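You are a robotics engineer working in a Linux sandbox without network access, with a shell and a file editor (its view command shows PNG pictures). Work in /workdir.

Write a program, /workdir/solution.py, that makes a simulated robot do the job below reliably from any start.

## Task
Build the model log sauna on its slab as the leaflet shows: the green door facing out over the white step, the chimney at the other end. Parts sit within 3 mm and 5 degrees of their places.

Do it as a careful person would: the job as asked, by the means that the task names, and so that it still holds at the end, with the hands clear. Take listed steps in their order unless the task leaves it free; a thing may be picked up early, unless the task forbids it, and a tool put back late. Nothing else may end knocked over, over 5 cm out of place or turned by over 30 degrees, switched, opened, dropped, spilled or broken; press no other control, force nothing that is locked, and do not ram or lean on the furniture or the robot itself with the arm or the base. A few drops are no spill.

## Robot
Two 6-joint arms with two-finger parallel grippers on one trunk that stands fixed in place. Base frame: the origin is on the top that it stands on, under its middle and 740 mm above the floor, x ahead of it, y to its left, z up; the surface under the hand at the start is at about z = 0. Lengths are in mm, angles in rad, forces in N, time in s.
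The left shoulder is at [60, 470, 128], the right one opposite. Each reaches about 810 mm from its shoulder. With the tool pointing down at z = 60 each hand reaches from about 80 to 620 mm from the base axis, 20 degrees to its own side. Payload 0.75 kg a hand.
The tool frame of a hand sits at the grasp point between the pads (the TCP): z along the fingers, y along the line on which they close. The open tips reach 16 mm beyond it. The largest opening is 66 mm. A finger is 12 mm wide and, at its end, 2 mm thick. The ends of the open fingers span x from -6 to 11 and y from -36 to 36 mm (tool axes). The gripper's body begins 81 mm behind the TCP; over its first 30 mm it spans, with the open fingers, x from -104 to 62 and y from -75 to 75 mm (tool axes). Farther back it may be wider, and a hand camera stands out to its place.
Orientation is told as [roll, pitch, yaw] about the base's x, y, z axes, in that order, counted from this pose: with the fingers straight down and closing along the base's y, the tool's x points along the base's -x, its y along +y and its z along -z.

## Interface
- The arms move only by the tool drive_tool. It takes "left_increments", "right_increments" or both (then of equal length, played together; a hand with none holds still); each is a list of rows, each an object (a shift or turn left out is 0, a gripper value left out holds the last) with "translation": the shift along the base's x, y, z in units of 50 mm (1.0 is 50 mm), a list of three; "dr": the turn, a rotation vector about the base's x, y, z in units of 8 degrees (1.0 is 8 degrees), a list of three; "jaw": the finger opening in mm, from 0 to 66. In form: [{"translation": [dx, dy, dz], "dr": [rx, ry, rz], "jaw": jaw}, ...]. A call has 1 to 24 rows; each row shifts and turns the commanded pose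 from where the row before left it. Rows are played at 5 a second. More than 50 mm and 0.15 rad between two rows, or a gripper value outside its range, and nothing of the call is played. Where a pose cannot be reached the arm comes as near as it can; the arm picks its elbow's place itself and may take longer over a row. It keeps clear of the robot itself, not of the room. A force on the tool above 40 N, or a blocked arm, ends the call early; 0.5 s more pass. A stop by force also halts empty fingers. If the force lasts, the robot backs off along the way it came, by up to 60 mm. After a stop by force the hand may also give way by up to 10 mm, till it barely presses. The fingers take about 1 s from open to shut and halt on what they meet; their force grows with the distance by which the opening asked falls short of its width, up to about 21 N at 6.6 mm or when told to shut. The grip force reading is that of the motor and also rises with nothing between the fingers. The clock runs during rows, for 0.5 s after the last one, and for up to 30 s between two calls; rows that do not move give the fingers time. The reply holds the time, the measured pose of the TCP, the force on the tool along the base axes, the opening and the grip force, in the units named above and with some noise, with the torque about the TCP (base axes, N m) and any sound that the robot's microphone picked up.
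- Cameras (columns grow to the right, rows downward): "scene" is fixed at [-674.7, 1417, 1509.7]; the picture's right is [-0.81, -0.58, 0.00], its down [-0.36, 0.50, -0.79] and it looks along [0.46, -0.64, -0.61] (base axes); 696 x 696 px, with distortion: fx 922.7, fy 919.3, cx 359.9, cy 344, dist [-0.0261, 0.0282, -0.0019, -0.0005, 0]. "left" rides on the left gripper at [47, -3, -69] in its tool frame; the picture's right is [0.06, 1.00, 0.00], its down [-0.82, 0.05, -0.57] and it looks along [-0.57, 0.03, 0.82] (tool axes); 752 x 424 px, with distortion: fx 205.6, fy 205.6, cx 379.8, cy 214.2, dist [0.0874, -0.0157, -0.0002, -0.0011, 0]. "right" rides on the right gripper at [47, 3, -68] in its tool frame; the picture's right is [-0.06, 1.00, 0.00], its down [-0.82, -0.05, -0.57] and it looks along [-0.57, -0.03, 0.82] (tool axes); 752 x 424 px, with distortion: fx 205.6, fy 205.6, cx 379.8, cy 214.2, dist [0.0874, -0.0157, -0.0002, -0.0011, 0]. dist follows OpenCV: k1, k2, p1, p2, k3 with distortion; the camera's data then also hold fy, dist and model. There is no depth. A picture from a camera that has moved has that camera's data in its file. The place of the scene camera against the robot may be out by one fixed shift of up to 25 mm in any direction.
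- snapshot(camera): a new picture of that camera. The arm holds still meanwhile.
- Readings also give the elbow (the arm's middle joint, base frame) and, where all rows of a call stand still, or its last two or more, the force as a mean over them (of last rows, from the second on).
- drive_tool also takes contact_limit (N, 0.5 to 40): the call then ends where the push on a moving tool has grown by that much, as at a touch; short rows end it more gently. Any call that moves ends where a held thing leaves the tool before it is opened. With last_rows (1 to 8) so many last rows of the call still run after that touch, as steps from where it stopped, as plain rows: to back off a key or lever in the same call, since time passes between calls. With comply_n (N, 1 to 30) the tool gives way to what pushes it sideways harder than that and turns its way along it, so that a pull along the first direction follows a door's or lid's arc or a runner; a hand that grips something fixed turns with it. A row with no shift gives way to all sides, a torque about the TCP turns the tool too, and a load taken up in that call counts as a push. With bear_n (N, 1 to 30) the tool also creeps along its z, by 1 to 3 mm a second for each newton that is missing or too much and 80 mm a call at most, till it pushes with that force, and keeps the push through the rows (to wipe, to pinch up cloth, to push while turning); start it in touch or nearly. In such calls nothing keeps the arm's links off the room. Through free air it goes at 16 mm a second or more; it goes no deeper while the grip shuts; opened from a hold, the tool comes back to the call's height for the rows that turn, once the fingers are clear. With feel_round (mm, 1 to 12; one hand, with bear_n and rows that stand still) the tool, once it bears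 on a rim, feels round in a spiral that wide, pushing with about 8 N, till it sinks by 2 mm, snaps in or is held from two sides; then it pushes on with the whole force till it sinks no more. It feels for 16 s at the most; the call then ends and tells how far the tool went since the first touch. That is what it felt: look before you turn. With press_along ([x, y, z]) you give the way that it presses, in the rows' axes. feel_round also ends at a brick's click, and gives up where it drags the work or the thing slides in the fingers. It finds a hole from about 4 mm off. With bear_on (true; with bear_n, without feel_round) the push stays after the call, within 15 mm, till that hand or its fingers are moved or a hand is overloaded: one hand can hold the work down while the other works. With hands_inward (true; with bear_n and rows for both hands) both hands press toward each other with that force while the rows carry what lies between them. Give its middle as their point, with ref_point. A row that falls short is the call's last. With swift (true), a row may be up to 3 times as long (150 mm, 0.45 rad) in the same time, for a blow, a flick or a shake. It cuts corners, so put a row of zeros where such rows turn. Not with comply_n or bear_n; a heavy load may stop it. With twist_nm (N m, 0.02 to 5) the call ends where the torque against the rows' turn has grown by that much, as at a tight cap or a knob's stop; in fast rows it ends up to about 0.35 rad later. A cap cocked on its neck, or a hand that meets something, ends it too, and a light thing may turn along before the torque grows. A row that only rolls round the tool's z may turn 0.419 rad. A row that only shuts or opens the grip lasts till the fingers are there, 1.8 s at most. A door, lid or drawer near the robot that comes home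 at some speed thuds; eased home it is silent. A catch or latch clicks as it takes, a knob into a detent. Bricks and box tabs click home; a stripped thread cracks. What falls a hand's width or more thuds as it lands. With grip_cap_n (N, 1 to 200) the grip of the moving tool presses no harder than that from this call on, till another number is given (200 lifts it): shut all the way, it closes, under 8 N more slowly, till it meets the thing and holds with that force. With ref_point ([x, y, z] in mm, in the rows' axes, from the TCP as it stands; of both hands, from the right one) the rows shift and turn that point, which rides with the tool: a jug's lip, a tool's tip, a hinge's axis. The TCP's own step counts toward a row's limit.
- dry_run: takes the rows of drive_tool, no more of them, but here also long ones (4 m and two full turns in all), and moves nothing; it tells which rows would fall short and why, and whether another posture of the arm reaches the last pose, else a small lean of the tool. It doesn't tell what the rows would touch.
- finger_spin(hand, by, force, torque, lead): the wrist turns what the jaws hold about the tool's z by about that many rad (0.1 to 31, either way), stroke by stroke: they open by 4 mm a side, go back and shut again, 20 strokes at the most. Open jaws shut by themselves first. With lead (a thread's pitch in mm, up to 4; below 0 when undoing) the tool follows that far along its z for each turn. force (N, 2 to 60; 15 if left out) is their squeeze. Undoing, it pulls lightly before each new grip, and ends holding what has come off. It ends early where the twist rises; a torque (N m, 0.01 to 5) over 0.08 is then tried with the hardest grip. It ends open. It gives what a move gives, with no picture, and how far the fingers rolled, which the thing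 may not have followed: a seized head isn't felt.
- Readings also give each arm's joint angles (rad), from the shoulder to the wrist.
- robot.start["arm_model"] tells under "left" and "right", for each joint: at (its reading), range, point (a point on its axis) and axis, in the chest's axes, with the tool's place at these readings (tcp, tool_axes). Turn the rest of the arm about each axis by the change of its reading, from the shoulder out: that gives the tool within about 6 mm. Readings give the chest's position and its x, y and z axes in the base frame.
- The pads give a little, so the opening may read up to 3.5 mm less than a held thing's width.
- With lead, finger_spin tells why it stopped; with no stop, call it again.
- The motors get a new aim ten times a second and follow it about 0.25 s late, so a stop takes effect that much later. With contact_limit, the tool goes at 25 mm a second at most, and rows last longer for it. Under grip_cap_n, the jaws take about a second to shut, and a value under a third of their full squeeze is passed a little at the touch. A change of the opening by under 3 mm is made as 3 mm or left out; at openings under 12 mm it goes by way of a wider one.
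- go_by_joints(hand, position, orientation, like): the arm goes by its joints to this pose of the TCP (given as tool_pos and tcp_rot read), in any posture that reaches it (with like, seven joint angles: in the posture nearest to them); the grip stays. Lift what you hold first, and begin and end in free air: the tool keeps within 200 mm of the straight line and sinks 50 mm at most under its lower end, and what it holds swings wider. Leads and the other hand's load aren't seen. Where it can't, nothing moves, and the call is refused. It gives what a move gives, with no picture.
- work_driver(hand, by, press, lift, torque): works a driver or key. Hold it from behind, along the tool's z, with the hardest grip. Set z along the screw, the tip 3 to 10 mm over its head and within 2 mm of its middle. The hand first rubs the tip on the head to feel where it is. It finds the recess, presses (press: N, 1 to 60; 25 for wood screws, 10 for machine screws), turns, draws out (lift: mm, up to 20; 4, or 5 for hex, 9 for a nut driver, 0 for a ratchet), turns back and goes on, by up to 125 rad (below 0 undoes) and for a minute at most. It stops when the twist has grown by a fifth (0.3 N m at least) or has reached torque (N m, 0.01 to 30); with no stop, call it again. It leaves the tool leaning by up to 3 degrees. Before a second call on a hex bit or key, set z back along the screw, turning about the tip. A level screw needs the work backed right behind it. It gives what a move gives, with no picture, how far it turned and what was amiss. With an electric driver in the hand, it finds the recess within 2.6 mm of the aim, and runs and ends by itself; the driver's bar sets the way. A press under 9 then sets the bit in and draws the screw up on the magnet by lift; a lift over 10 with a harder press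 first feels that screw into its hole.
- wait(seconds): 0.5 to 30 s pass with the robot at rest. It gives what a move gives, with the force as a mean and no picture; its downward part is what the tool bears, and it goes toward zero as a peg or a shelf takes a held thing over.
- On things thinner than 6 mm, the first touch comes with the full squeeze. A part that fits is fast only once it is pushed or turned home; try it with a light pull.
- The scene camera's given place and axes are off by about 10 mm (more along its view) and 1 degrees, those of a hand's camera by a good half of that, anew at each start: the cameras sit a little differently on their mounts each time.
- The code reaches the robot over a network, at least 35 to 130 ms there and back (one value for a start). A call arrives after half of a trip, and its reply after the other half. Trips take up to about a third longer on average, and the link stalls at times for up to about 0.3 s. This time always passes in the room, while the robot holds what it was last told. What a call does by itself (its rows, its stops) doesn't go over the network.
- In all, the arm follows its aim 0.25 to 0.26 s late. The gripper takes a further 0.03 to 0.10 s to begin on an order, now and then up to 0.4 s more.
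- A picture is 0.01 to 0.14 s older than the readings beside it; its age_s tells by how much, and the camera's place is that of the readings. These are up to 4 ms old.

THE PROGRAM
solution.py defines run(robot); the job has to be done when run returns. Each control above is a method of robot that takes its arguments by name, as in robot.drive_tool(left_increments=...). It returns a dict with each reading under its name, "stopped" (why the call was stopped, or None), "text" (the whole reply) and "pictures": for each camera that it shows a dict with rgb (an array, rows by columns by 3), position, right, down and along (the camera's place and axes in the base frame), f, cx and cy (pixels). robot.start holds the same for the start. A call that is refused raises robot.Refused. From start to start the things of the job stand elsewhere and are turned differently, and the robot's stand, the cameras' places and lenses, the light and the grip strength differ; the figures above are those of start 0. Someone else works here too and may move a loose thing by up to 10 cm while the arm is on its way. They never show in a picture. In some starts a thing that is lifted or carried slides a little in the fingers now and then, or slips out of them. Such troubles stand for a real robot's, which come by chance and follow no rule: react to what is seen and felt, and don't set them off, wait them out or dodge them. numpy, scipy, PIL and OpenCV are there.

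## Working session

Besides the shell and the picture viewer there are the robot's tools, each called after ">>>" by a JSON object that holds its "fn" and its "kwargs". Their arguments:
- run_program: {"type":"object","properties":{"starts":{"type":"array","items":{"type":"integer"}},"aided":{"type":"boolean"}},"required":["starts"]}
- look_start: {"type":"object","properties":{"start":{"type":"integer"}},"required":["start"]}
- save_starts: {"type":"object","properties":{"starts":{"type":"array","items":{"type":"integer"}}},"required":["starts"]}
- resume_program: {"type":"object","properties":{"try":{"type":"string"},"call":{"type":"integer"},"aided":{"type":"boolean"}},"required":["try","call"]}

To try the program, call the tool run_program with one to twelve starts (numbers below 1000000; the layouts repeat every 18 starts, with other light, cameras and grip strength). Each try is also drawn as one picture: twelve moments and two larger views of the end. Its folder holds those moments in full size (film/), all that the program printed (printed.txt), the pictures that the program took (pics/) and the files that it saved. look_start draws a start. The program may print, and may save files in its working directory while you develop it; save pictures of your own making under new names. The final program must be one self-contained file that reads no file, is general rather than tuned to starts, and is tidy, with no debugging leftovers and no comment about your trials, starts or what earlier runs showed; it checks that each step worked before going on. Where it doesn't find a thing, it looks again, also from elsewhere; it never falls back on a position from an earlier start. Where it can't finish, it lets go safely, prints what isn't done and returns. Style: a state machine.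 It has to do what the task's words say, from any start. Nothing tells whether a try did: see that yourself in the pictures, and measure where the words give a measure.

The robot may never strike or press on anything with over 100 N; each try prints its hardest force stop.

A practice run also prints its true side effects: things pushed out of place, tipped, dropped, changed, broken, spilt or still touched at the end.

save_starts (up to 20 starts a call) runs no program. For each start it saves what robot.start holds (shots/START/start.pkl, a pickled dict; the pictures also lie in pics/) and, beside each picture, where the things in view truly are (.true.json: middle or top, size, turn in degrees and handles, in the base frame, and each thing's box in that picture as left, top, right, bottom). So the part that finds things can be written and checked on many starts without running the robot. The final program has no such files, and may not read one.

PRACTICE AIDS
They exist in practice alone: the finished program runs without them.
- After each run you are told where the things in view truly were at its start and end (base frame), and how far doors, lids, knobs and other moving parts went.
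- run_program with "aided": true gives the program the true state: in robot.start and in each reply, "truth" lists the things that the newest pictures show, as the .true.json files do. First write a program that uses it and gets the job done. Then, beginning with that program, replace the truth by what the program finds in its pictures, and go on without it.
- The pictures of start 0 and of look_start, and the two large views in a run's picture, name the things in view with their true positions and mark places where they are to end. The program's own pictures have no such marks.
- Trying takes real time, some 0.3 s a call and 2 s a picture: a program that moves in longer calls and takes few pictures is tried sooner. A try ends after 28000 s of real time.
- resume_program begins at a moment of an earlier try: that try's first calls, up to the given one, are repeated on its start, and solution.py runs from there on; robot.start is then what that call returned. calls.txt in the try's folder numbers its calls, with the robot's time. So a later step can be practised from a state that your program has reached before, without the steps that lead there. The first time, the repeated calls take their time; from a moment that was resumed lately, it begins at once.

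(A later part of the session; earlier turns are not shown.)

```bash
cd /workdir; cat src/g_*.py
```

```text
# ---------------------------------------------------------------- finding things

CELL = 2.5
GRID = np.stack(np.meshgrid(np.arange(-60, 800, CELL), np.arange(-760, 760, CELL), indexing='ij'), -1)
ROBOT_FEET = [((x, s * 470), radius, height) for s in (-1, 1) for x, radius, height in ((60, 108, 25), (-50, 70, 70), (60, 60, 170))]
ROBOT_FEET.append(((0, 0), 55, 400))

# For each tint: the height at which it is sought, the materials that show it, and its kinds with the yaws (degrees) that it cannot tell apart.
Tint = namedtuple('Tint', 'height materials kinds')
TINTS = dict(grey=Tint(12, (SLATE, WHITE, SHINGLE, STONE), dict(leaflet=[0], slab=[0, 90, 180, 270], roof=[0, 90, 180, 270])),
             brick=Tint(18, (BRICK, SLATE, WHITE, SHINGLE, STONE), dict(chimney=[0, 30, 60])),
             wood=Tint(12, (WOOD, GREEN, BRICK), dict(door=[0, 180], gable=[0], long=[0], short=[0])),
             pale=Tint(12, (PALE, PALE_NOTCH, PALE_END, WHITE), dict(beam=[0])))
TINT_OF = {kind: name for name, tint in TINTS.items() for kind in tint.kinds}
ROLLS = dict(long=(0, 90, 45, -45), short=(0, 90, 45, -45), beam=(0, 90, 45, -45), door=(0, 90, -90, 45, -45), chimney=(0, 180))
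FACES = dict(gable=[0, np.pi / 2], chimney=[0, np.pi / 2])
GUESSED = dict(leaflet=(15, .1, .2, 3), slab=(12, .1, .05, 3), roof=(8, .1, .2, 3), chimney=(5, .1, .2, 12))
STARTS = [flat(0, y, 0, yaw) for y, yaw in ((0, 0), (5, .07), (-5, -.07), (5, -.07), (-5, .07))]
VOXEL = 4.


def on_table(points):
    inside = (points[..., 0] > -50) & (points[..., 0] < 750) & (abs(points[..., 1]) < 720)
    for middle, radius, _ in ROBOT_FEET:
        inside &= np.linalg.norm(points[..., :2] - middle, axis=-1) > radius
    return inside


def ramp(value, low, high):
    return ((value - low) / (high - low)).clip(0, 1)


def tinted(view, tint, scene):
    """For each pixel: how much it shows a tint, judged against the table's colour; whether that can be judged;
    whether the scene has something there; whether that is of the tint; and how far away it is."""
    eye, rays = view.pose(), view.lens.rays
    depth, material, _, _ = cast([(shape, inv(eye) @ T) for shape, T in scene], rays.reshape(-1, 3))
    layers = np.stack([np.isfinite(depth), np.isin(material, TINTS[tint].materials), depth.clip(0, 5000)], -1)
    layers = cv2.resize(layers.reshape(rays.shape).astype(np.float32), tuple(view.lens.size))
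    covered, explained, depth = layers[..., 0] > 0.1, layers[..., 1] > 0.1, layers[..., 2]
    rays = rays @ eye[:3, :3].T
    table = on_table(eye[:3, 3] - rays * eye[2, 3] / np.minimum(rays[..., 2:], -1e-3)) & (view.clear() > covered)[1::4, 1::4]
    if table.sum() < 200:
        return 0 * depth, 0 * depth, covered, explained, depth
    colour = np.log(cv2.GaussianBlur(view.image(), (0, 0), 0.8)) @ TO_COLOUR.T.astype(np.float32)
    light, red, yellow = np.moveaxis(colour - np.median(colour[1::4, 1::4][table], 0), -1, 0)
    red = red - 0.55 * yellow
    if tint == 'pale':
        lit = ramp(light, -0.5, -0.25) * view.clear() * ~covered + 1e-4
        ground = cv2.GaussianBlur(light * lit, (0, 0), 12) / cv2.GaussianBlur(lit, (0, 0), 12)
        value = ramp(light - ground, 0, 0.15) * ramp(abs(red), 0.1, 0.05) * ramp(yellow, -0.25, -0.18)
    else:
        grey, brick = ramp(yellow, -0.1, -0.2), ramp(cv2.morphologyEx(red, cv2.MORPH_CLOSE, np.ones((4, 4))), 0.24, 0.36)
        value = dict(grey=grey, brick=np.maximum(brick, 0.6 * grey),
                     wood=np.maximum(ramp(red, 0.04, 0.1), ramp(red, -0.1, -0.2)))[tint]
    return value.astype(np.float32), view.clear(), covered, explained, depth


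def tint_map(views, tint, scene):
    """A top view of a tint where the scene leaves the table free; steep and near views count most."""
    height = TINTS[tint].height
    plane, total = np.dstack([GRID, np.full(GRID.shape[:2], height)]), np.zeros(GRID.shape[:2] + (2,))
    for view in views:
        value, judged, covered, _, _ = tinted(view, tint, scene)
        eye, free = view.pose(), judged * ~covered
        points = apply(inv(eye), plane)
        weight = (300 * (eye[2, 3] - height) / (points ** 2).sum(-1)) ** 4
        total += sample(np.dstack([value * free, free]), view.lens.project(points)) * weight[..., None]
    return (total[..., 0] + 4e-4) / (total[..., 1] + 1e-3) * on_table(GRID)


def stencil(shape, yaw):
    """Weights that give 1 on a map that shows just the shape's footprint, and 0 on an even one."""
    half = (shape.high - shape.low)[:2] / 2
    apart = np.maximum(7, 0.1 * half)
    count = int(np.linalg.norm(half + apart + 5) / CELL)
    cells = np.stack(np.meshgrid(*[np.arange(-count, count + 1) * CELL] * 2, indexing='ij'), -1) @ flat(0, 0, 0, yaw)[:2, :2]
    beyond = abs(cells) - half
    inside = ramp(beyond.max(-1), 0, -CELL)
    rims = [ramp(abs(beyond[..., k] - apart[k]), 5, 2.5) * (beyond[..., 1 - k] < 0) for k in (0, 1)]
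    return (inside / inside.sum() - sum(rim / rim.sum() for rim in rims) / 2).astype(np.float32)


def peaks(image, shape, count):
    """The best matches of a shape's footprint on a map, as (response, pose)."""
    yaws = np.radians(np.arange(-90, 90, 5))
    responses = np.array([cv2.filter2D(image.astype(np.float32), -1, stencil(shape, yaw), borderType=cv2.BORDER_CONSTANT) for yaw in yaws])
    best, found = responses.max(0), []
    for _ in range(count):
        cell = np.unravel_index(best.argmax(), best.shape)
        found.append((best[cell], flat(*GRID[cell], 0, yaws[responses[:, cell[0], cell[1]].argmax()])))
        offset = (GRID - GRID[cell]) @ found[-1][1][:2, :2]
        best[(abs(offset) < np.maximum(0.4 * (shape.high - shape.low)[:2], 20)).all(-1)] = 0
    return [(response, T) for response, T in found if response > 0.25]


def try_pose(world, views, body, T):
    """Puts a thing at a guessed pose and fits it to the views that show it best."""
    world.put(body, T, spread(*GUESSED.get(body.kind, (4, .1, .2, 2.5))))
    best = sorted(views, key=lambda view: -view.sight(body.points()))[:3]
    return Tally(sum(world.fit(view, [body])[body].sums for view in best))


def trials(world, views, kind, T):
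    """Tallies and poses of fits that start at a guess and, if that leaves doubt, beside it. Nothing is learnt from them."""
    probe, state = world.probe.become(kind), world.state()
    for start in STARTS:
        tally, fitted = try_pose(world, views, probe, T @ start), probe.local
        probe.local = None
        world.restore(state)
        yield tally, fitted
        if tally.score > 0.72 or (start is STARTS[0] and tally.score < 0.35):
            break


def resting(shape, turn=(0, 0, 0)):
    """The pose in which a shape rests on the table with its middle over the origin."""
    T = pose(turn=turn) @ pose(-shape.middle)
    return raised(T, -apply(T, shape.points)[:, 2].min())


def clash(shape, T, body):
    """Whether a shape at this pose would share its place with a thing."""
    D = inv(body.pose()) @ T
    return max(body.shape.depth(apply(D, shape.middle)), shape.depth(apply(inv(D), body.shape.middle))) > -2


def find(world, views, missing, needed=FITS):
    """Seeks the missing things, upright on the table, in what the known things leave unexplained. Enters those it finds."""
    for tint, (_, _, kinds) in TINTS.items():
        wanted = [body for body in missing if body.kind in kinds]
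        if not wanted:
            continue
        image, guesses = tint_map(views, tint, world.scene()), []
        for kind in {body.kind for body in wanted}:
            for (response, T), yaw in itertools.product(peaks(image, SHAPES[kind], len(wanted) + 2), np.radians(kinds[kind])):
                guesses += [(2 * tally.score + response + (tally.mark - 0.5) * (kind in MARKS), kind, fitted)
                            for tally, fitted in trials(world, views, kind, T @ flat(0, 0, 0, yaw) @ resting(SHAPES[kind]))
                            if tally.score > needed and tally.seen > 20]
        for _, kind, T in sorted(guesses, key=lambda guess: -guess[0]):
            body = next((body for body in wanted if body.kind == kind and body.local is None), None)
            if body and not any(clash(body.shape, T, other) for other in world.known()):
                try_pose(world, views, body, T)


def clues(world, views, kinds):
    """The points on the table that look most like parts of these kinds and that no known thing explains."""
    found = [peak for kind in kinds for peak in peaks(tint_map(views, TINT_OF[kind], world.scene()), SHAPES[kind], 2)]
    return [apply(T, (0, 0, 12)) for _, T in sorted(found, key=lambda peak: -peak[0])[:3]]


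def evidence(views, tint, scene, points):
    """How much the views speak for an unknown thing of a tint at each point, from -1 to 1."""
    total = 0
    for view in views:
        value, judged, _, explained, depth = tinted(view, tint, scene)
        seen = apply(inv(view.pose()), points)
        pixels = view.lens.project(seen)
        total += sample(np.minimum(2 * value - 1, ~explained) * judged, pixels) * (seen[..., 2] < sample(depth, pixels))
    return total / len(views)


def lookalikes(kind, T):
    """T and the other poses in which a kind of part would fill about the same space."""
    middle = SHAPES[kind].middle
    return [T @ rolled(flat(*middle, yaw), roll) @ pose(-middle)
            for roll in np.radians(ROLLS.get(kind, [0])) for yaw in np.radians(TINTS[TINT_OF[kind]].kinds[kind])]


def settled(shape, field, corner, relief, roll, chance, count=3000):
    """A random search that narrows down on the pose which rests on the relief and covers the most evidence: level at a roll, or else at any tilt."""
    inner = chance.uniform(shape.low, shape.high, (2000, 3))
    inner = inner[shape.depth(inner) > 0][:80] - shape.middle
    odds = field.clip(0).max(2).ravel().astype(float) ** 3 + 1e-9
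    places = corner[:2] + VOXEL * np.transpose(np.unravel_index(chance.choice(odds.size, count, p=odds / odds.sum()), field.shape[:2]))
    free = np.array([roll is None, roll is None, 1])
    turns = Rotation.from_rotvec(chance.normal(size=(count, 3)) * 2 * free) * Rotation.from_rotvec((roll or 0, 0, 0))
    sides = np.array([(np.cos(a), np.sin(a), 0) for a in np.arange(6) * np.pi / 3])
    for scale in np.geomspace(1, 0.05, 22):
        places = places + 15 * scale * chance.normal(size=(count, 2))
        turns = Rotation.from_rotvec(0.3 * scale * chance.normal(size=(count, 3)) * free) * turns
        arms = inner @ turns.inv().as_matrix()
        points = arms + np.c_[places, np.zeros(count)][:, None]
        clear = points[..., 2] - relief.around(points.reshape(-1, 3), 0).reshape(count, -1)
        points[..., 2] -= clear.min(1, keepdims=True) - 1
        wobble = np.where(arms @ sides.T > 0, clear[..., None], np.inf).min(1).max(1) - clear.min(1)
        scores = map_coordinates(field, (points - corner).T / VOXEL, order=1, cval=-1).mean(0) - wobble.clip(4, 30) / 100
        best = scores.argsort()[-count // 10:].repeat(10)
        places, turns = places[best], turns[best]
    T = pose((*places[-1], 0), turns[-1].as_matrix()) @ pose(-shape.middle)
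    return scores.max(), raised(T, -relief.room(apply(T, shape.wires), 0))


def tumbled(views, kind, scene, centre):
    """Guesses for a part that has fallen near a point: lying on each of its faces, or leaning on something."""
    shape, chance, corner, found = SHAPES[kind], np.random.default_rng(0), np.r_[centre[:2] - 200, 0], []
    field = gaussian_filter(evidence(views, TINT_OF[kind], scene, corner + VOXEL * np.moveaxis(np.indices((100, 100, 50)), 0, -1)), 1)
    relief = Relief(scene)
    for roll in FACES.get(kind, [0]) + [None] * 3:
        score, T = settled(shape, field, corner, relief, roll, chance)
        if score > 0 and all(KDTree(apply(other, shape.wires)).query(apply(T, shape.wires))[0].mean() > 5.5 for other in found):
            found.append(T)
    return [guess for T in found for guess in lookalikes(kind, rolled(T, -roll_of(T) * (kind in LOGS)))]
```

```bash
cd /workdir; cat src/h_*.py
```

```text
# ---------------------------------------------------------------- the leaflet's steps

class Goal:
    """A part's place in the slab's frame, where the step lies toward -y."""

    def __init__(self, kind, x, y, z, yaw=0):
        self.kind, self.place = kind, flat(x, y + DIM['house_y'], z, np.radians(yaw))


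COURSES = [[Goal('long', -55, 0, 30, 90), Goal('long', 55, 0, 30, 90)],
           [Goal('door', 0, -70, 42), Goal('short', 0, 70, 42)],
           [Goal('long', -55, 0, 54, 90), Goal('long', 55, 0, 54, 90)],
           [Goal('door', 0, -70, 66), Goal('short', 0, 70, 66)],
           [Goal('long', -55, 0, 78, 90), Goal('long', 55, 0, 78, 90)],
           [Goal('gable', 0, -70, 78.3), Goal('gable', 0, 70, 78.3)],
           [Goal('beam', 0, 0, 126, 90)],
           [Goal('roof', 0, 0, 89.6)],
           [Goal('chimney', 0, 52, 144.2)]]
LEVEL = {goal: level for level, course in enumerate(COURSES) for goal in course}
TURNS = dict(long=2, short=2, door=1, gable=2, beam=2, roof=1, chimney=4)                  # how many turns look alike
SINKS = dict(long=5.7, short=5.7, door=5.7, gable=5.7, beam=12., roof=10., chimney=12.5)   # how far a part sinks into its seat


def alike(kind, T):
    """The poses that look the same as T for a kind of part."""
    return [T @ flat(0, 0, 0, 2 * np.pi * k / TURNS[kind]) for k in range(TURNS[kind])]


def seated(shape, seat, T):
    """Whether a part at this pose is down in a seat."""
    points = 0.7 * np.array(box(*zip(shape.low, shape.high)))
    return abs(apply(T, points) - apply(seat, points)).max() < 2.9


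# ---------------------------------------------------------------- grips and room

PAD = np.array([3., 0, 8])                             # the middle of the pads, in the tool's frame
PAD_GIVE = 1.1                                         # how much less than a held part's width the opening reads
JAW_ROOM = 18.                                         # how much wider than a part the jaws open
HOVER = 40.                                            # the height over a grip or a seat at which the tool arrives
BODY = np.array(box(np.linspace(-40, 62, 7), np.linspace(-75, 75, 9), (-81, -130))
                + box((-104, -85, -60), np.linspace(-35, 35, 5), (-81, -130)) + box((-45, 0, 45), (-45, 0, 45), (-170, -210))
                + box([64], (-21, 0, 21), [-57]) + box([77], (-21, 0, 21), [-76]))


def fingers(width):
    """Points on the fingers at an opening, in the tool's frame."""
    points = np.linspace(box((-2, 3, 8), (0, 1.5), [15.7]), box((-26, -2, 22), (6, 31), [-50]), 16).reshape(-1, 3)
    return np.vstack([(points + (0, width / 2, 0)) * (1, s, 1) for s in (-1, 1)])


def hand(width):
    return np.vstack([BODY, fingers(width)])


class Grip:
    """A way to hold a shape: the pads close along the y of a frame on it, and the tool leans about that line."""

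    def __init__(self, shape, frame, lean, cost):
        left, right = shape.span(frame)
        self.width, self.opening = left + right, min(left + right + JAW_ROOM, OPEN)
        self.frame = frame @ pose((0, (right - left) / 2, 0))
        self.pose = self.frame @ pose(turn=(0, lean, 0)) @ DOWN @ pose(-PAD)
        self.cost, self.fingers = cost + (lean / 0.5) ** 2, fingers(self.opening)
        self.possible = shape.depth(apply(self.pose, fingers(self.width))).max() < 0.5 and shape.depth(apply(self.pose, BODY)).max() < -8

    def tilted(self, angle):
        """The tool's pose on the part, leaning sideways; the part lines up with the pads as it is lifted."""
        return rolled(self.frame, angle) @ inv(self.frame) @ self.pose


def grips_of(kind, height, offsets, turns=((0, 0), (180, 0)), lever=30, most=45):
    """Grips at a height, at offsets along the part and at turns (degrees, with their cost)."""
    frames = [(flat(0, 0, height, np.radians(turn)) @ pose((offset, 0, 0)), cost + (offset / lever) ** 2)
              for turn, cost in turns for offset in offsets]
    grips = [Grip(SHAPES[kind], frame, lean, cost) for frame, cost in frames for lean in np.radians(np.arange(-most, most + 1, 7.5))]
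    return [grip for grip in grips if grip.possible]


ALONG = (-30, -15, 0, 15, 30)
GRIPS = dict(long=grips_of('long', 0.5, (-87, -48, *ALONG, 48, 87)), short=grips_of('short', 0.5, (-72, *ALONG, 72)),
             door=grips_of('door', 0.5, (-72, -31, -8, 0, 8, 31, 72)),
             gable=grips_of('gable', 33, ALONG), beam=grips_of('beam', 3, (-87, -48, *ALONG, 48, 87)),
             roof=grips_of('roof', 62, (-24, -12, 0, 12, 24), ((90, 1), (270, 0)), 15),
             chimney=grips_of('chimney', 25, [0], [(turn, 0) for turn in (0, 90, 180, 270)], most=90))
EDGEWISE = [Grip(SHAPES['gable'], rolled(flat(0, 0, 20, turn), roll) @ pose((32 * s, 0, 1.5)), lean * s, 0)     # for a gable that lies flat
            for s, turn, roll, lean in itertools.product((-1, 1), (0, np.pi), (-np.pi / 2, np.pi / 2), (0, 0.35))]


def retreat(arm, tool):
    """The way by which a hand leaves a hand-over: back along its fingers, then toward its own side."""
    back = tool @ pose((0, 0, -55))
    return back, pose((0, 90 * arm.sign, 0)) @ back


def takers(part, first):
    """The ways for a second hand to take a part from a first grip, as (cost, the part's pose in the first hand, grip)."""
    others, found = KDTree(hand(first.opening)), []
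    for local, grip in itertools.product([part.local, part.local @ pose(turn=(0, np.pi, 0))][:1 + (part.kind in LOGS)], GRIPS[part.kind]):
        room = others.query(apply(local @ grip.pose, hand(grip.opening)))[0].min()
        if room > 18 and (local @ grip.pose)[2, 2] > -0.6:
            found.append((grip.cost + (55 / room) ** 3, local, grip))
    return sorted(found, key=lambda choice: choice[0])


class Relief:
    """How high things reach over each cell of the table."""

    def __init__(self, scene):
        field = np.where((GRID[..., 0] > 790) | (abs(GRID[..., 1]) > 690), 400., 0)
        for middle, radius, height in ROBOT_FEET:
            field[np.linalg.norm(GRID - middle, axis=-1) < radius] = height
        sky = np.array([0, 0, 1e6])
        for shape, T in scene:
            corners = apply(T, shape.points)[:, :2]
            under = ((GRID > corners.min(0)) & (GRID < corners.max(0))).all(-1)
            rays = np.c_[GRID[under], np.zeros(under.sum())] - sky
            field[under] = np.maximum(field[under], sky[2] * (1 - shape.cast(apply(inv(T), sky), rays @ T[:3, :3])[0]))
        self.field, self.widened = field.astype(np.float32), {}

    def around(self, points, margin):
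        """The greatest height within a margin around each point."""
        if margin not in self.widened:
            size = 2 * round(margin / CELL) + 1
            self.widened[margin] = cv2.dilate(self.field, cv2.getStructuringElement(cv2.MORPH_ELLIPSE, (size, size)))
        cells = ((points[:, :2] - GRID[0, 0]) / CELL).round().astype(int).clip(0, np.array(GRID.shape[:2]) - 1)
        return self.widened[margin][cells[:, 0], cells[:, 1]]

    def room(self, points, margin):
        return (points[:, 2] - self.around(points, margin)).min()


def effort(arm, tool, grip, relief):
    """The cost of coming down to a tool pose with a grip's opening; infinite where it cannot be done."""
    if arm.chain.slack(tool) < -20:
        return np.inf
    tips, body = apply(tool, grip.fingers), apply(tool, BODY)
    if relief.room(tips, 2.5) < 1 or relief.room(body, 7.5) < 7:
        return np.inf
    slack, q = min(arm.slack(raised(tool, HOVER)), arm.foot_room(tool) + 6), arm.joints(raised(tool, HOVER / 2))
    if slack < 6 or (q < arm.chain.limits[:, 0] + 0.08).any() or (q > arm.chain.limits[:, 1] - 0.08).any():
        return np.inf
    trouble = sum(np.exp(-((gap(T, tool) * (1, 1, 0, 80, 80, 80) / 25) ** 2).sum()) for T in arm.troubles)
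    return (25 / slack) ** 2 + (relief.room(tips, 5) < 1) + 2 * (relief.room(body, 15) < 15) + 4 * trouble


def way(arm, corners, points, relief):
    """The cost and the poses of a way past some corners. The joints turn evenly, and the tool rises where its points come near something."""
    path = [corners[0]]
    for A, B in zip(corners, corners[1:]):
        q, turn = arm.joints(A), arm.joints(B) - arm.joints(A)
        count = int(np.ceil(max(abs(turn).max() / 0.055, np.linalg.norm(gap(A, B)[:3]) / 14) - 1e-3))
        path += [arm.tool(q + turn * (k + 1) / count) for k in range(count)]
    path, index = np.array(path), np.arange(len(path))
    path[:, 2, 3] = np.linspace(corners[0][2, 3], corners[-1][2, 3], len(path))
    margins, low = (2.5 + 5 * np.minimum(index, index[::-1])).clip(0, 12.5), path[:, 2, 3].copy()
    lift = np.array([max(0, 22 - relief.room(apply(T, points), margin)) for T, margin in zip(path, margins)])
    path[:, 2, 3] += (lift - 10 * (abs(index - index[:, None]) - 1).clip(0)).max(1)
    cost = len(path) + (path[:, 2, 3] - low).max() / 4 + 3 * max(map(arm.overreach, path[1:-1]), default=0)
    return cost, [arm.within_reach(T) for T in [*path[:-1:2], path[-1]]]


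def route(arm, target, points, relief):
    """Poses on the way to a target: the direct way, or one that swings round nearer to the shoulder."""
    here = arm.tool()
    best = way(arm, [here, target], points, relief)
    for radius in (480, 420, 360, 300) if best[0] > 2 * len(best[1]) + 10 else ():
        corners = [arm.drawn_in(T, arm.radius(T) - radius) for T in (here, target)]
        best = min(best, way(arm, [here, *corners, target], points, relief), key=lambda choice: choice[0])
    return best[1] + [target]


# ---------------------------------------------------------------- choosing the next move

# The pick is the tool's pose on the part. The place is in the slab's frame if there is a goal, else on the table.
Job = namedtuple('Job', 'cost arm part grip pick goal place')
Hold = namedtuple('Hold', 'cost arm grip pose')
Meeting = namedtuple('Meeting', 'cost tool local grip')  # the giver's tool pose, the part's pose in it and the taker's grip
EASY, DETOUR = 4.5, 2.                                 # a cost that is always accepted, and the extra cost of a move by way of the table
SPOTS = np.array(list(itertools.product(range(140, 581, 40), range(-520, 521, 40))))
MEETING_PLACES = [flat(x, y, 0, yaw) @ pose(turn=(0, pitch, 0))
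                  for x, y, yaw, pitch in itertools.product(range(200, 441, 60), range(-240, 241, 80), (-0.5, 0, 0.5), (-0.4, 0, 0.4))]


def cheapest(choices):
    return min((choice for choice in choices if choice and np.isfinite(choice.cost)), key=lambda choice: choice.cost, default=None)


class Planner:
    def __init__(self, world):
        self.world, self.foreseen = world, {}

    def open_goals(self):
        return [goal for goal in LEVEL if all(part.goal is not goal for part in self.world.parts)]

    def loose(self, kind=None):
        return [part for part in self.world.parts if part.local is not None and not part.goal and kind in (None, part.kind)]

    def relief(self, without=None):
        return Relief(self.world.scene(without))

    def future(self, goal):
        """The relief as it will be when a goal's turn comes."""
        world, later = self.world, {other.kind for other in LEVEL if LEVEL[other] >= LEVEL[goal]}
        staying = [body for body in world.known() if body.kind in later | {'slab', 'leaflet'}]
        built = [(SHAPES[other.kind], world.slab.pose() @ other.place) for other in LEVEL if LEVEL[other] < LEVEL[goal]]
        return Relief([(body.shape, body.pose()) for body in staying] + built)

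    def pick(self, arm, T, grip, relief):
        """The best way to take a part at this pose with this grip."""
        straight = Hold(effort(arm, T @ grip.pose, grip, relief), arm, grip, grip.pose)
        if not -50 < arm.chain.slack(T @ grip.pose) < 35:
            return straight
        poses = [(grip.tilted(angle), 1 + 100 * angle ** 2) for angle in (-0.22, -0.12, 0.12, 0.22)]
        return min([straight] + [Hold(cost + effort(arm, T @ G, grip, relief), arm, grip, G) for G, cost in poses], key=lambda hold: hold.cost)

    def picks(self, part, relief):
        holds = [self.pick(arm, part.stance(), grip, relief) for arm in self.world.arms for grip in GRIPS[part.kind]]
        return sorted((hold for hold in holds if np.isfinite(hold.cost)), key=lambda hold: hold.cost + hold.grip.cost)

    def seatings(self, goal, relief):
        """The ways to hold a part at its goal, the best first."""
        holds = [Hold(grip.cost + effort(arm, T @ grip.pose, grip, relief), arm, grip, T)
                 for T in alike(goal.kind, self.world.slab.pose() @ goal.place) for arm in self.world.arms for grip in GRIPS[goal.kind]]
        return sorted((hold for hold in holds if np.isfinite(hold.cost)), key=lambda hold: hold.cost)

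    def straight(self, parts, goal, relief):
        """The best way to take one of the parts to a goal in one move."""
        best = None
        for cost, arm, grip, T in self.seatings(goal, relief):
            for part in parts if not best or cost < best.cost else ():
                pick = self.pick(arm, part.stance(), grip, relief)
                swing = abs(arm.joints(part.stance() @ pick.pose) - arm.joints(T @ grip.pose)).sum()
                best = cheapest([best, Job(cost + 0.7 * pick.cost + 0.25 * swing, arm, part, grip, pick.pose, goal, inv(self.world.slab.pose()) @ T)])
        return best

    def spots(self, part, reliefs, turn=(0, 0, 0)):
        """Free places on the table for a part, the nearest first."""
        rest = resting(part.shape, turn)
        for spot in SPOTS[np.linalg.norm(SPOTS - part.pose()[:2, 3], axis=1).argsort()]:
            for yaw in np.radians(np.arange(0, 360, 30)):
                T = flat(*spot, 0, yaw) @ rest
                if all(relief.around(apply(T, part.shape.wires), 35).max() < 1 for relief in reliefs):
                    yield T

    def staged(self, part, relief, turn=(0, 0, 0)):
        """The best way to set a part down on the table, upright or with a turn, where it will be easy to take to its goal."""
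        goal = next(goal for goal in self.open_goals() if goal.kind == part.kind)
        later, jobs = self.future(goal), []
        picks, seatings = self.picks(part, relief)[:24], self.seatings(goal, later)[:12]
        for T in self.spots(part, (relief, later), turn) if picks else ():
            onward = min((cost + 0.7 * effort(arm, T @ grip.pose, grip, later) for cost, arm, grip, _ in seatings), default=np.inf)
            if np.isfinite(onward):
                jobs.append(cheapest(Job(DETOUR + onward + 0.5 * (grip.cost + cost + effort(arm, T @ grip.pose, grip, relief)),
                                         arm, part, grip, G, None, T) for cost, arm, grip, G in picks))
            if sum(job is not None for job in jobs) > 60:
                break
        return cheapest(jobs)

    def retrieved(self, part):
        """The best way just to get hold of a part, if need be with one finger slipping in close along its side."""
        relief, jobs = self.relief(without=part), []
        for grip, shift in itertools.product(GRIPS[part.kind] + EDGEWISE * (part.kind == 'gable'), (-10, -7, -4, 0, 4, 7, 10)):
            pick = grip.pose @ pose((0, shift, 0))
            tips = apply(part.stance() @ pick, grip.fingers)
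            brushing = sum((relief.around(tips, margin) + 1 - tips[:, 2]).clip(0).mean() for margin in (0, 2.5, 5))
            jobs += [Job(grip.cost + (shift / 4) ** 2 + 40 * brushing + effort(arm, raised(part.stance() @ pick, 15), grip, relief),
                         arm, part, grip, pick, None, None) for arm in self.world.arms if tips[:, 2].min() > 0]
        return cheapest(jobs)

    def cleared(self, part, relief):
        """The best way to move aside a neighbour that keeps the fingers from a part."""
        near = [other for other in self.loose() if other is not part and np.linalg.norm(gap(other.pose(), part.pose())[:2]) < 200]
        return cheapest(self.staged(other, relief) for other in near if self.picks(part, self.relief(without=other)))

    def early(self, goal, relief):
        """A move that takes the part for a late goal out of where the growing house would hem it in."""
        for part in self.loose(goal.kind):
            if np.linalg.norm(self.foreseen.get(part, np.inf) - part.pose()[:3, 3]) > 10:
                self.foreseen[part] = part.pose()[:3, 3]
                job = self.straight([part], goal, self.future(goal))
                if not job or job.cost > EASY:
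                    job = cheapest([job, self.staged(part, relief)])
                    return job if job and not job.goal else None

    def put_down(self, job):
        """The job changed so that its part, which is in the hand, is set down on the table."""
        relief = self.relief(without=job.part)
        jobs = (job._replace(cost=effort(job.arm, raised(T, 4) @ inv(job.part.local), job.grip, relief), goal=None, place=T)
                for T in self.spots(job.part, [relief]))
        return cheapest(itertools.islice((job for job in jobs if np.isfinite(job.cost)), 30))

    def meeting(self, job, taker):
        """The best way to pass the job's part to the other arm: each wrist on its own side, and as low as there is room for both hands."""
        relief, points, choices = self.relief(without=job.part), hand(OPEN), []
        for (cost, local, grip), place in itertools.product(takers(job.part, job.grip)[:6], MEETING_PLACES):
            second = local @ grip.pose
            up, across = -unit(second[:3, 2] + (0, 0, 1)), unit(second[:3, 2] - (0, 0, 1)) * job.arm.sign
            first = place @ inv(pose(local[:3, 3], np.c_[np.cross(across, up), across, up]))
            stops = [(arm, T) for arm, tool in ((job.arm, first), (taker, first @ second)) for T in (tool, *retreat(arm, tool))]
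            swept = np.vstack([apply(first @ local, job.part.shape.wires)] + [apply(T, points) for _, T in stops])
            height = max(110, 45 - relief.room(swept, 35))
            strain = sum(effort(arm, raised(T, height), grip, relief) for arm, T in stops[::3])
            if np.isfinite(strain):
                strain += sum(arm.overreach(raised(T, height)) + (0.3 / max(arm.joints(raised(T, height))[4], 0.01)) ** 2 for arm, T in stops)
                choices.append(Meeting(cost + strain + height / 30, raised(first, height), local, grip))
        return cheapest(choices)

    def seat(self, goal, place):
        """Where a part comes to rest at a goal: it follows most of what the parts below it are off."""
        below = [part for part in self.world.parts if part.goal and LEVEL[part.goal] == LEVEL[goal] - 1]
        off = np.mean([gap(part.goal.place, part.local)[:3] for part in below] or [np.zeros(3)], axis=0)
        return pose(off * (0.8, 0.8, 0)) @ place

    def astray(self, part):
        """Whether a loose part lies on the slab or on another part."""
        slab, points = self.world.slab, part.points()
        on_slab = (abs(apply(inv(slab.pose()), points)[:, :2]) < slab.shape.high[:2]).all(1).any()
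        return on_slab or points[:, 2].max() > np.ptp(part.shape.points[:, 2]) + 8

    def due(self):
        """The open goals of the leaflet's present step."""
        goals = self.open_goals()
        return [goal for goal in goals if LEVEL[goal] == LEVEL[goals[0]]]

    def next_job(self):
        relief, now = self.relief(), self.due()
        for part in sorted(filter(self.astray, self.loose()), key=lambda part: -apply(part.pose(), part.shape.middle)[2]):
            around = self.relief(without=part)
            job = (cheapest(self.straight([part], goal, around) for goal in now if goal.kind == part.kind)
                   or self.staged(part, around) or self.retrieved(part))
            if job:
                return job
        for goal in self.open_goals()[len(now):]:
            job = KIT[goal.kind] == 1 and self.early(goal, relief)
            if job:
                return job
        job = cheapest(self.straight(self.loose(goal.kind), goal, relief) for goal in now)
        if job and job.cost < EASY:
            return job
        parts = {part for goal in now for part in self.loose(goal.kind)}
        return (cheapest([job] + [self.staged(part, relief) for part in parts]) or cheapest(self.cleared(part, relief) for part in parts)
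                or cheapest(self.staged(part, relief, part.stance()[:3, :3]) for part in parts) or cheapest(map(self.retrieved, parts)))
```

```bash
cd /workdir; sed -n 1,290p src/i_*.py
```

```text
# ---------------------------------------------------------------- the state machine

def looking(x, y, z, yaw=0, pitch=0):
    return flat(x, y, z, np.radians(yaw)) @ pose(turn=(0, -np.radians(pitch), 0)) @ DOWN


# Where the left hand goes to see its half of the table (x, y, z, yaw, pitch), and where it waits; the right hand mirrors it.
SURVEY = np.array([(260, 40, 260, 0, 0), (290, 90, 170, -90, 0), (260, 0, 170, 90, 0), (400, 110, 220, 0, 0), (500, 260, 250, 0, 0),
                   (540, 470, 260, 0, 10), (350, 360, 270, 0, 0), (330, 520, 260, -90, 0), (190, 400, 260, 0, -10), (140, 200, 260, 0, -10)])
ELSEWHERE = np.array([20, 30, -30, 40, 5])             # how a further look differs from these
PARKED = (230, 470, 250, 0, 0)
SIDE_LOOKS, ALL_ROUND = [(35, -45), (35, 45)], [(35, -75), (35, 0), (35, 75), (5, 0)]     # slants and headings of near looks, degrees
STANDS = list(itertools.product(range(-25, 66, 15), range(-120, 121, 15), (220, 260, 320, 400)))     # slants, headings and distances to choose from
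ON_TABLE = spread(3, .1, .2, 1.5)                      # how far a part may lie from where it was last seen
NEAR_SEAT, PERCHED, SEATED = spread(1.5, 1.5, 1.5, 1), spread(5, 3, 3, 3), spread(.8, .3, .3, .4)
IN_HAND = np.r_[1.5, .5, 1.5, np.radians([1, 2, .7])]  # how far it may have shifted in the fingers, in the tool's frame
SLID = np.r_[8, 1, 5, np.radians([2, 10, 2])]
ANYHOW = np.r_[6, 4, 4, np.radians([15, 6, 6])]         # how rough a guess is, in the part's own frame
ROLLED, HELD_OUT = np.r_[5, 3, 3, np.radians([4, 6, 6])], spread(5, 5, 3, 3)
ALIGNED = np.array([.7, .7, 1.8, .025, .025, .008])
SURE = 0.68                                            # the share of a part's edges that leaves no doubt
TRIES = 12                                             # setbacks allowed for one part
Guess = namedtuple('Guess', 'pose deviations parent handicap')


def mirrored(arm, view):
    return looking(*view * np.array([1, arm.sign, 1, arm.sign, 1]))


class Builder:
    """Each state does one step, checks it and returns the next state."""

    def __init__(self, robot):
        self.robot, self.arms = robot, [Arm(robot, side) for side in ('left', 'right')]
        self.cameras = {arm: Camera(robot, arm) for arm in self.arms}
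        self.world = World(self.arms)
        self.planner = Planner(self.world)
        self.arm, self.job, self.meeting, self.lost, self.leads, self.sweeps = self.arms[0], None, None, {}, [], 0
        self.start_afresh()

    def start_afresh(self):
        """Drops what was learnt from the setbacks with the last part."""
        self.setbacks, self.trim, self.confirmed = 0, np.zeros(3), set()
        for arm in self.arms:
            arm.troubles.clear()

    def run(self):
        state = self.survey
        while state:
            try:
                state = state()
            except (Stopped, self.robot.Refused):
                state = self.setback(self.recover)

    def setback(self, state):
        """Counts a step that went wrong. The state comes next, unless too many did."""
        self.setbacks += 1
        return state if self.setbacks <= TRIES + 4 else self.finish

    # ---- moving

    def held(self):
        return next((part for part in self.world.parts if part.parent is self.arm), None)

    def other(self):
        return next(arm for arm in self.arms if arm is not self.arm)

    def other_holds(self):
        return any(part.parent is self.other() for part in self.world.parts)

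    def go(self, target, jaw=None, within=35):
        arm, part = self.arm, self.held()
        points = np.vstack([hand(max(arm.width, jaw or 0))] + ([apply(part.local, part.shape.wires)] if part else []))
        arm.travel(route(arm, target, points, self.planner.relief(without=part)), jaw=jaw, still=1)
        arm.must_be_near(target, within)

    def use(self, arm):
        """Changes to an arm; the other one gets out of its way."""
        if arm is not self.arm:
            self.go(mirrored(self.arm, PARKED))
            self.arm = arm

    def place(self):
        """Where the job's part is to come to rest."""
        job = self.job
        return self.world.slab.pose() @ pose(self.trim) @ self.planner.seat(job.goal, job.place) if job.goal else job.place

    def height(self):
        return gap(self.place(), self.job.part.pose())[2]

    def seize(self, stance, pick, grip, back):
        """Comes in on the job's part against a direction and shuts the fingers; their opening tells whether they have it."""
        arm, part, target = self.arm, self.job.part, stance @ pick
        near = pose(28 * back) @ target
        arm.glide(near)
        arm.settle(near, np.array([3, 3, 4, .05, .05, .05]), PAD, tries=2)
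        arm.glide(target)
        if gap(target, arm.tool())[:3] @ back > 7:
            return False
        arm.settle(target, np.array([1.5, 1.5, 1.5, .03, .03, .03]), PAD, tries=4)
        arm.jaws(0)
        if abs(arm.width - grip.width) > 5:
            return False
        slip = (inv(grip.frame) @ inv(stance) @ arm.tool() @ pose(PAD))[:3, 3] * (1, 0, 1)
        quarters = round(roll_of(inv(stance) @ part.pose()) / (np.pi / 2))
        self.world.put(part, rolled(inv(pose(grip.frame[:3, :3] @ slip) @ grip.pose), quarters * np.pi / 2), np.zeros(6), arm)
        self.world.loosen(part, IN_HAND)
        return True

    # ---- looking

    def shoot_from(self, target):
        target = self.arm.within_reach(target)
        room = self.planner.relief().room(apply(target, hand(OPEN)), 15)
        self.go(self.arm.within_reach(raised(target, max(0, 25 - room))), OPEN, within=np.inf)
        return self.cameras[self.arm].shoot()

    def sweep(self, arm):
        """Views of an arm's half of the table; every other sweep takes them from elsewhere."""
        self.use(arm)
        return [self.shoot_from(mirrored(arm, view + self.sweeps % 2 * ELSEWHERE)) for view in SURVEY]

    def look_around(self, point, looks):
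        """Views of a point from as near to the given slants and headings as the hand gets with ease and with the point in sight."""
        if point[1] * self.arm.sign < -110:
            self.use(self.other())
        arm, relief, views = self.arm, self.planner.relief(), []
        ahead = np.degrees(np.arctan2(*(point - arm.chain.shoulder)[1::-1]))

        def eye(slant, heading, far=260):
            return apply(looking(*point, ahead + heading, slant), (0, 0, -far))

        def tool(slant, heading, far):
            return looking(*eye(slant, heading, far), ahead + heading, slant - 12) @ pose(-self.cameras[arm].mount[:3, 3])

        def usable(stand):
            in_sight = relief.room(np.linspace(point, eye(*stand), 30)[4:], 0) > -10
            return in_sight and relief.room(apply(tool(*stand), hand(OPEN)), 15) > 25 and arm.radius(tool(*stand)) > 150 and arm.at_ease(tool(*stand))

        stands = list(STANDS)
        for slant, heading in looks:
            stands.sort(key=lambda stand: np.linalg.norm(eye(*stand) - eye(slant, heading)) + 0.3 * abs(stand[1] - heading))
            stand = next(filter(usable, stands), None)
            if stand:
                views.append(self.shoot_from(tool(*stand)))
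                stands = [other for other in stands if np.linalg.norm(eye(*other) - eye(*stand)) > 70]
        return views or [self.cameras[arm].shoot()]

    def visible(self, view, bodies, least=0.05):
        return [body for body in bodies if body.local is not None and view.sight(body.points()) > least]

    def house(self):
        return [self.world.slab] + [part for part in self.world.parts if part.goal]

    def missing(self):
        return [part for part in self.world.parts if part.local is None]

    def forget(self, part):
        self.lost[part] = part.pose()
        part.parent = part.local = part.goal = None

    def review(self, view):
        """Fits all that a view shows well, and forgets loose parts that are not there any more."""
        loose = self.visible(view, self.planner.loose(), 0.25)
        for part in loose:
            self.world.loosen(part, ON_TABLE / (3 if part.parent else 1))
        for body in self.world.check(view, self.visible(view, self.house(), 0.15) + loose):
            if body in loose and body not in self.confirmed:
                self.forget(body)

    def measure(self, part, views):
        """Fits the house, and with it a part unless that is missing. Gives the tallies of the part and of the house."""
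        sums = np.zeros((2, 5, 2))
        for view in views:
            members = self.visible(view, [body for body in self.house() if body is not part]) + [part] * (part.local is not None)
            for body, tally in self.world.fit(view, members).items() if members else ():
                sums[int(body is not part)] += tally.sums
        return Tally(sums[0]), Tally(sums[1])

    def locate(self, part, views, guesses):
        """Fits a part from guesses. Keeps the best fit that explains the views better than the house alone does, and tells whether there was one."""
        world, fits = self.world, []
        part.local = None
        state = world.state()
        _, alone = self.measure(part, views)
        for T, deviations, parent, handicap in guesses:
            world.restore(state)
            world.put(part, T, deviations, parent)
            tally, house = self.measure(part, views)
            apart = not any(clash(part.shape, part.pose(), other) for other in self.planner.loose() if other is not part)
            if apart and tally.seen > 20 and tally.score - handicap > FITS and tally.net + house.net - alone.net > 0.15 * tally.seen:
                fits.append((tally.score - handicap, parent, world.state()))
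        _, part.parent, best = max(fits, key=lambda fit: fit[0], default=(0, None, state))
        part.local = None
        world.restore(best)
        return bool(fits)

    def near_seat(self, seat):
        """Guesses for a part that lies in a seat, or on top of it."""
        return [Guess(seat, NEAR_SEAT, self.world.slab, 0), Guess(raised(seat, 5), PERCHED, self.world.slab, 0.02)]

    def build_in(self, part, views):
        """Counts a part as built in if it lies in a seat which is due, and tells whether it does."""
        for goal in self.planner.due() if part.parent is self.world.slab else ():
            for seat in alike(goal.kind, self.planner.seat(goal, goal.place)):
                if goal.kind == part.kind and seated(part.shape, seat, part.local):
                    self.world.put(part, seat, SEATED, self.world.slab)
                    self.measure(part, views)
                    part.goal = goal
                    self.start_afresh()
                    return True
        return False

    def identify(self, views, point=None):
        """Seeks the missing parts: upright on the table, where they were, at their seats and, around a point, lying in any way."""
        for view in views:
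            self.review(view)
        missing = self.missing()
        find(self.world, views, missing)
        for part in self.missing() if point is None else missing:
            guesses = [Guess(T, ON_TABLE, None, 0) for T in (part.local, self.lost.get(part))
                       if T is not None and apply(T, part.shape.points)[:, 2].min() < 3]
            for goal in self.planner.due():
                guesses += self.near_seat(self.planner.seat(goal, goal.place)) * (goal.kind == part.kind)
            if point is not None:
                guesses += [Guess(T, ANYHOW, None, 0.06) for T in tumbled(views, part.kind, self.world.scene(without=part), point)]
            if self.locate(part, views, guesses):
                self.build_in(part, views)

    def audit(self, views):
        """Forgets the parts of the house that the views do not bear out; those above them count as loose again."""
        built = self.house()[1:]
        tallies = [self.world.fit(view, self.house()) for view in views]
        for part in built:
            tally = Tally(sum(tally[part].sums for tally in tallies))
            if part.goal and tally.seen > 80 and tally.score < 0.35:
                for other in built:
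                    if other.goal and LEVEL[other.goal] > LEVEL[part.goal]:
                        other.goal = None
                self.forget(part)

    def watch_load(self):
        """Takes a picture to learn how the held part lies against the hand and the house; tells whether it was seen."""
        world, part, view = self.world, self.held(), self.cameras[self.arm].shoot()
        if self.hand_empty():
            return False
        state, fits = world.state(), []
        rolls = [] if self.meeting else (0, np.pi / 2, -np.pi / 2) if part.kind in LOGS else [0]
        for doubt, roll, handicap in [(IN_HAND, None, 0), (SLID, None, 0.05)] + [(None, roll, 0.1) for roll in rolls]:
            world.restore(state)
            if roll is not None:
                world.put(part, rolled(inv(self.job.grip.pose), roll), ROLLED, self.arm)
            unseen = world.state()
            if roll is None:
                world.loosen(part, doubt)
            score = self.measure(part, [view])[0].score - handicap
            if score <= FITS:
                world.restore(unseen)
            fits.append((max(score, FITS - handicap) - self.width_misfit(part), score > FITS, world.state()))
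            if fits[-1][0] > 0.75:
                break
        _, seen, best = max(fits, key=lambda fit: fit[0])
        world.restore(best)
        return seen

    def width_misfit(self, part):
        """How much the fingers' opening speaks against the pose of a held part."""
        width = max(sum(part.shape.span(inv(part.local) @ pose(PAD + (0, 0, z)))) for z in (-6, 0, 6))
        return 0.1 * np.clip(abs(width - PAD_GIVE - self.arm.width) - 1, 0, 2.5)

    def hand_empty(self):
        return self.arm.width < 5

    def misheld(self):
        """Whether the held part has no place yet, or lies in the hand so that it cannot be brought there."""
        job, local = self.job, self.job.part.local
        if job.place is None or (job.goal and abs(local[1, 2]) > 0.25):
            return True
        slid = np.linalg.norm(step_of(local @ job.grip.pose) * (1, 1, 1, 80, 80, 80)) > 6
        tool = raised(self.place(), 0 if job.goal else 4) @ inv(local)
        return slid and np.isinf(effort(self.arm, tool, job.grip, self.planner.relief(without=job.part)))

    # ---- states

    def survey(self):
        """Looks over the whole table, learns the arms' errors from the slab and finds the parts."""
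        world, views = self.world, []
        for self.arm in self.arms:
```

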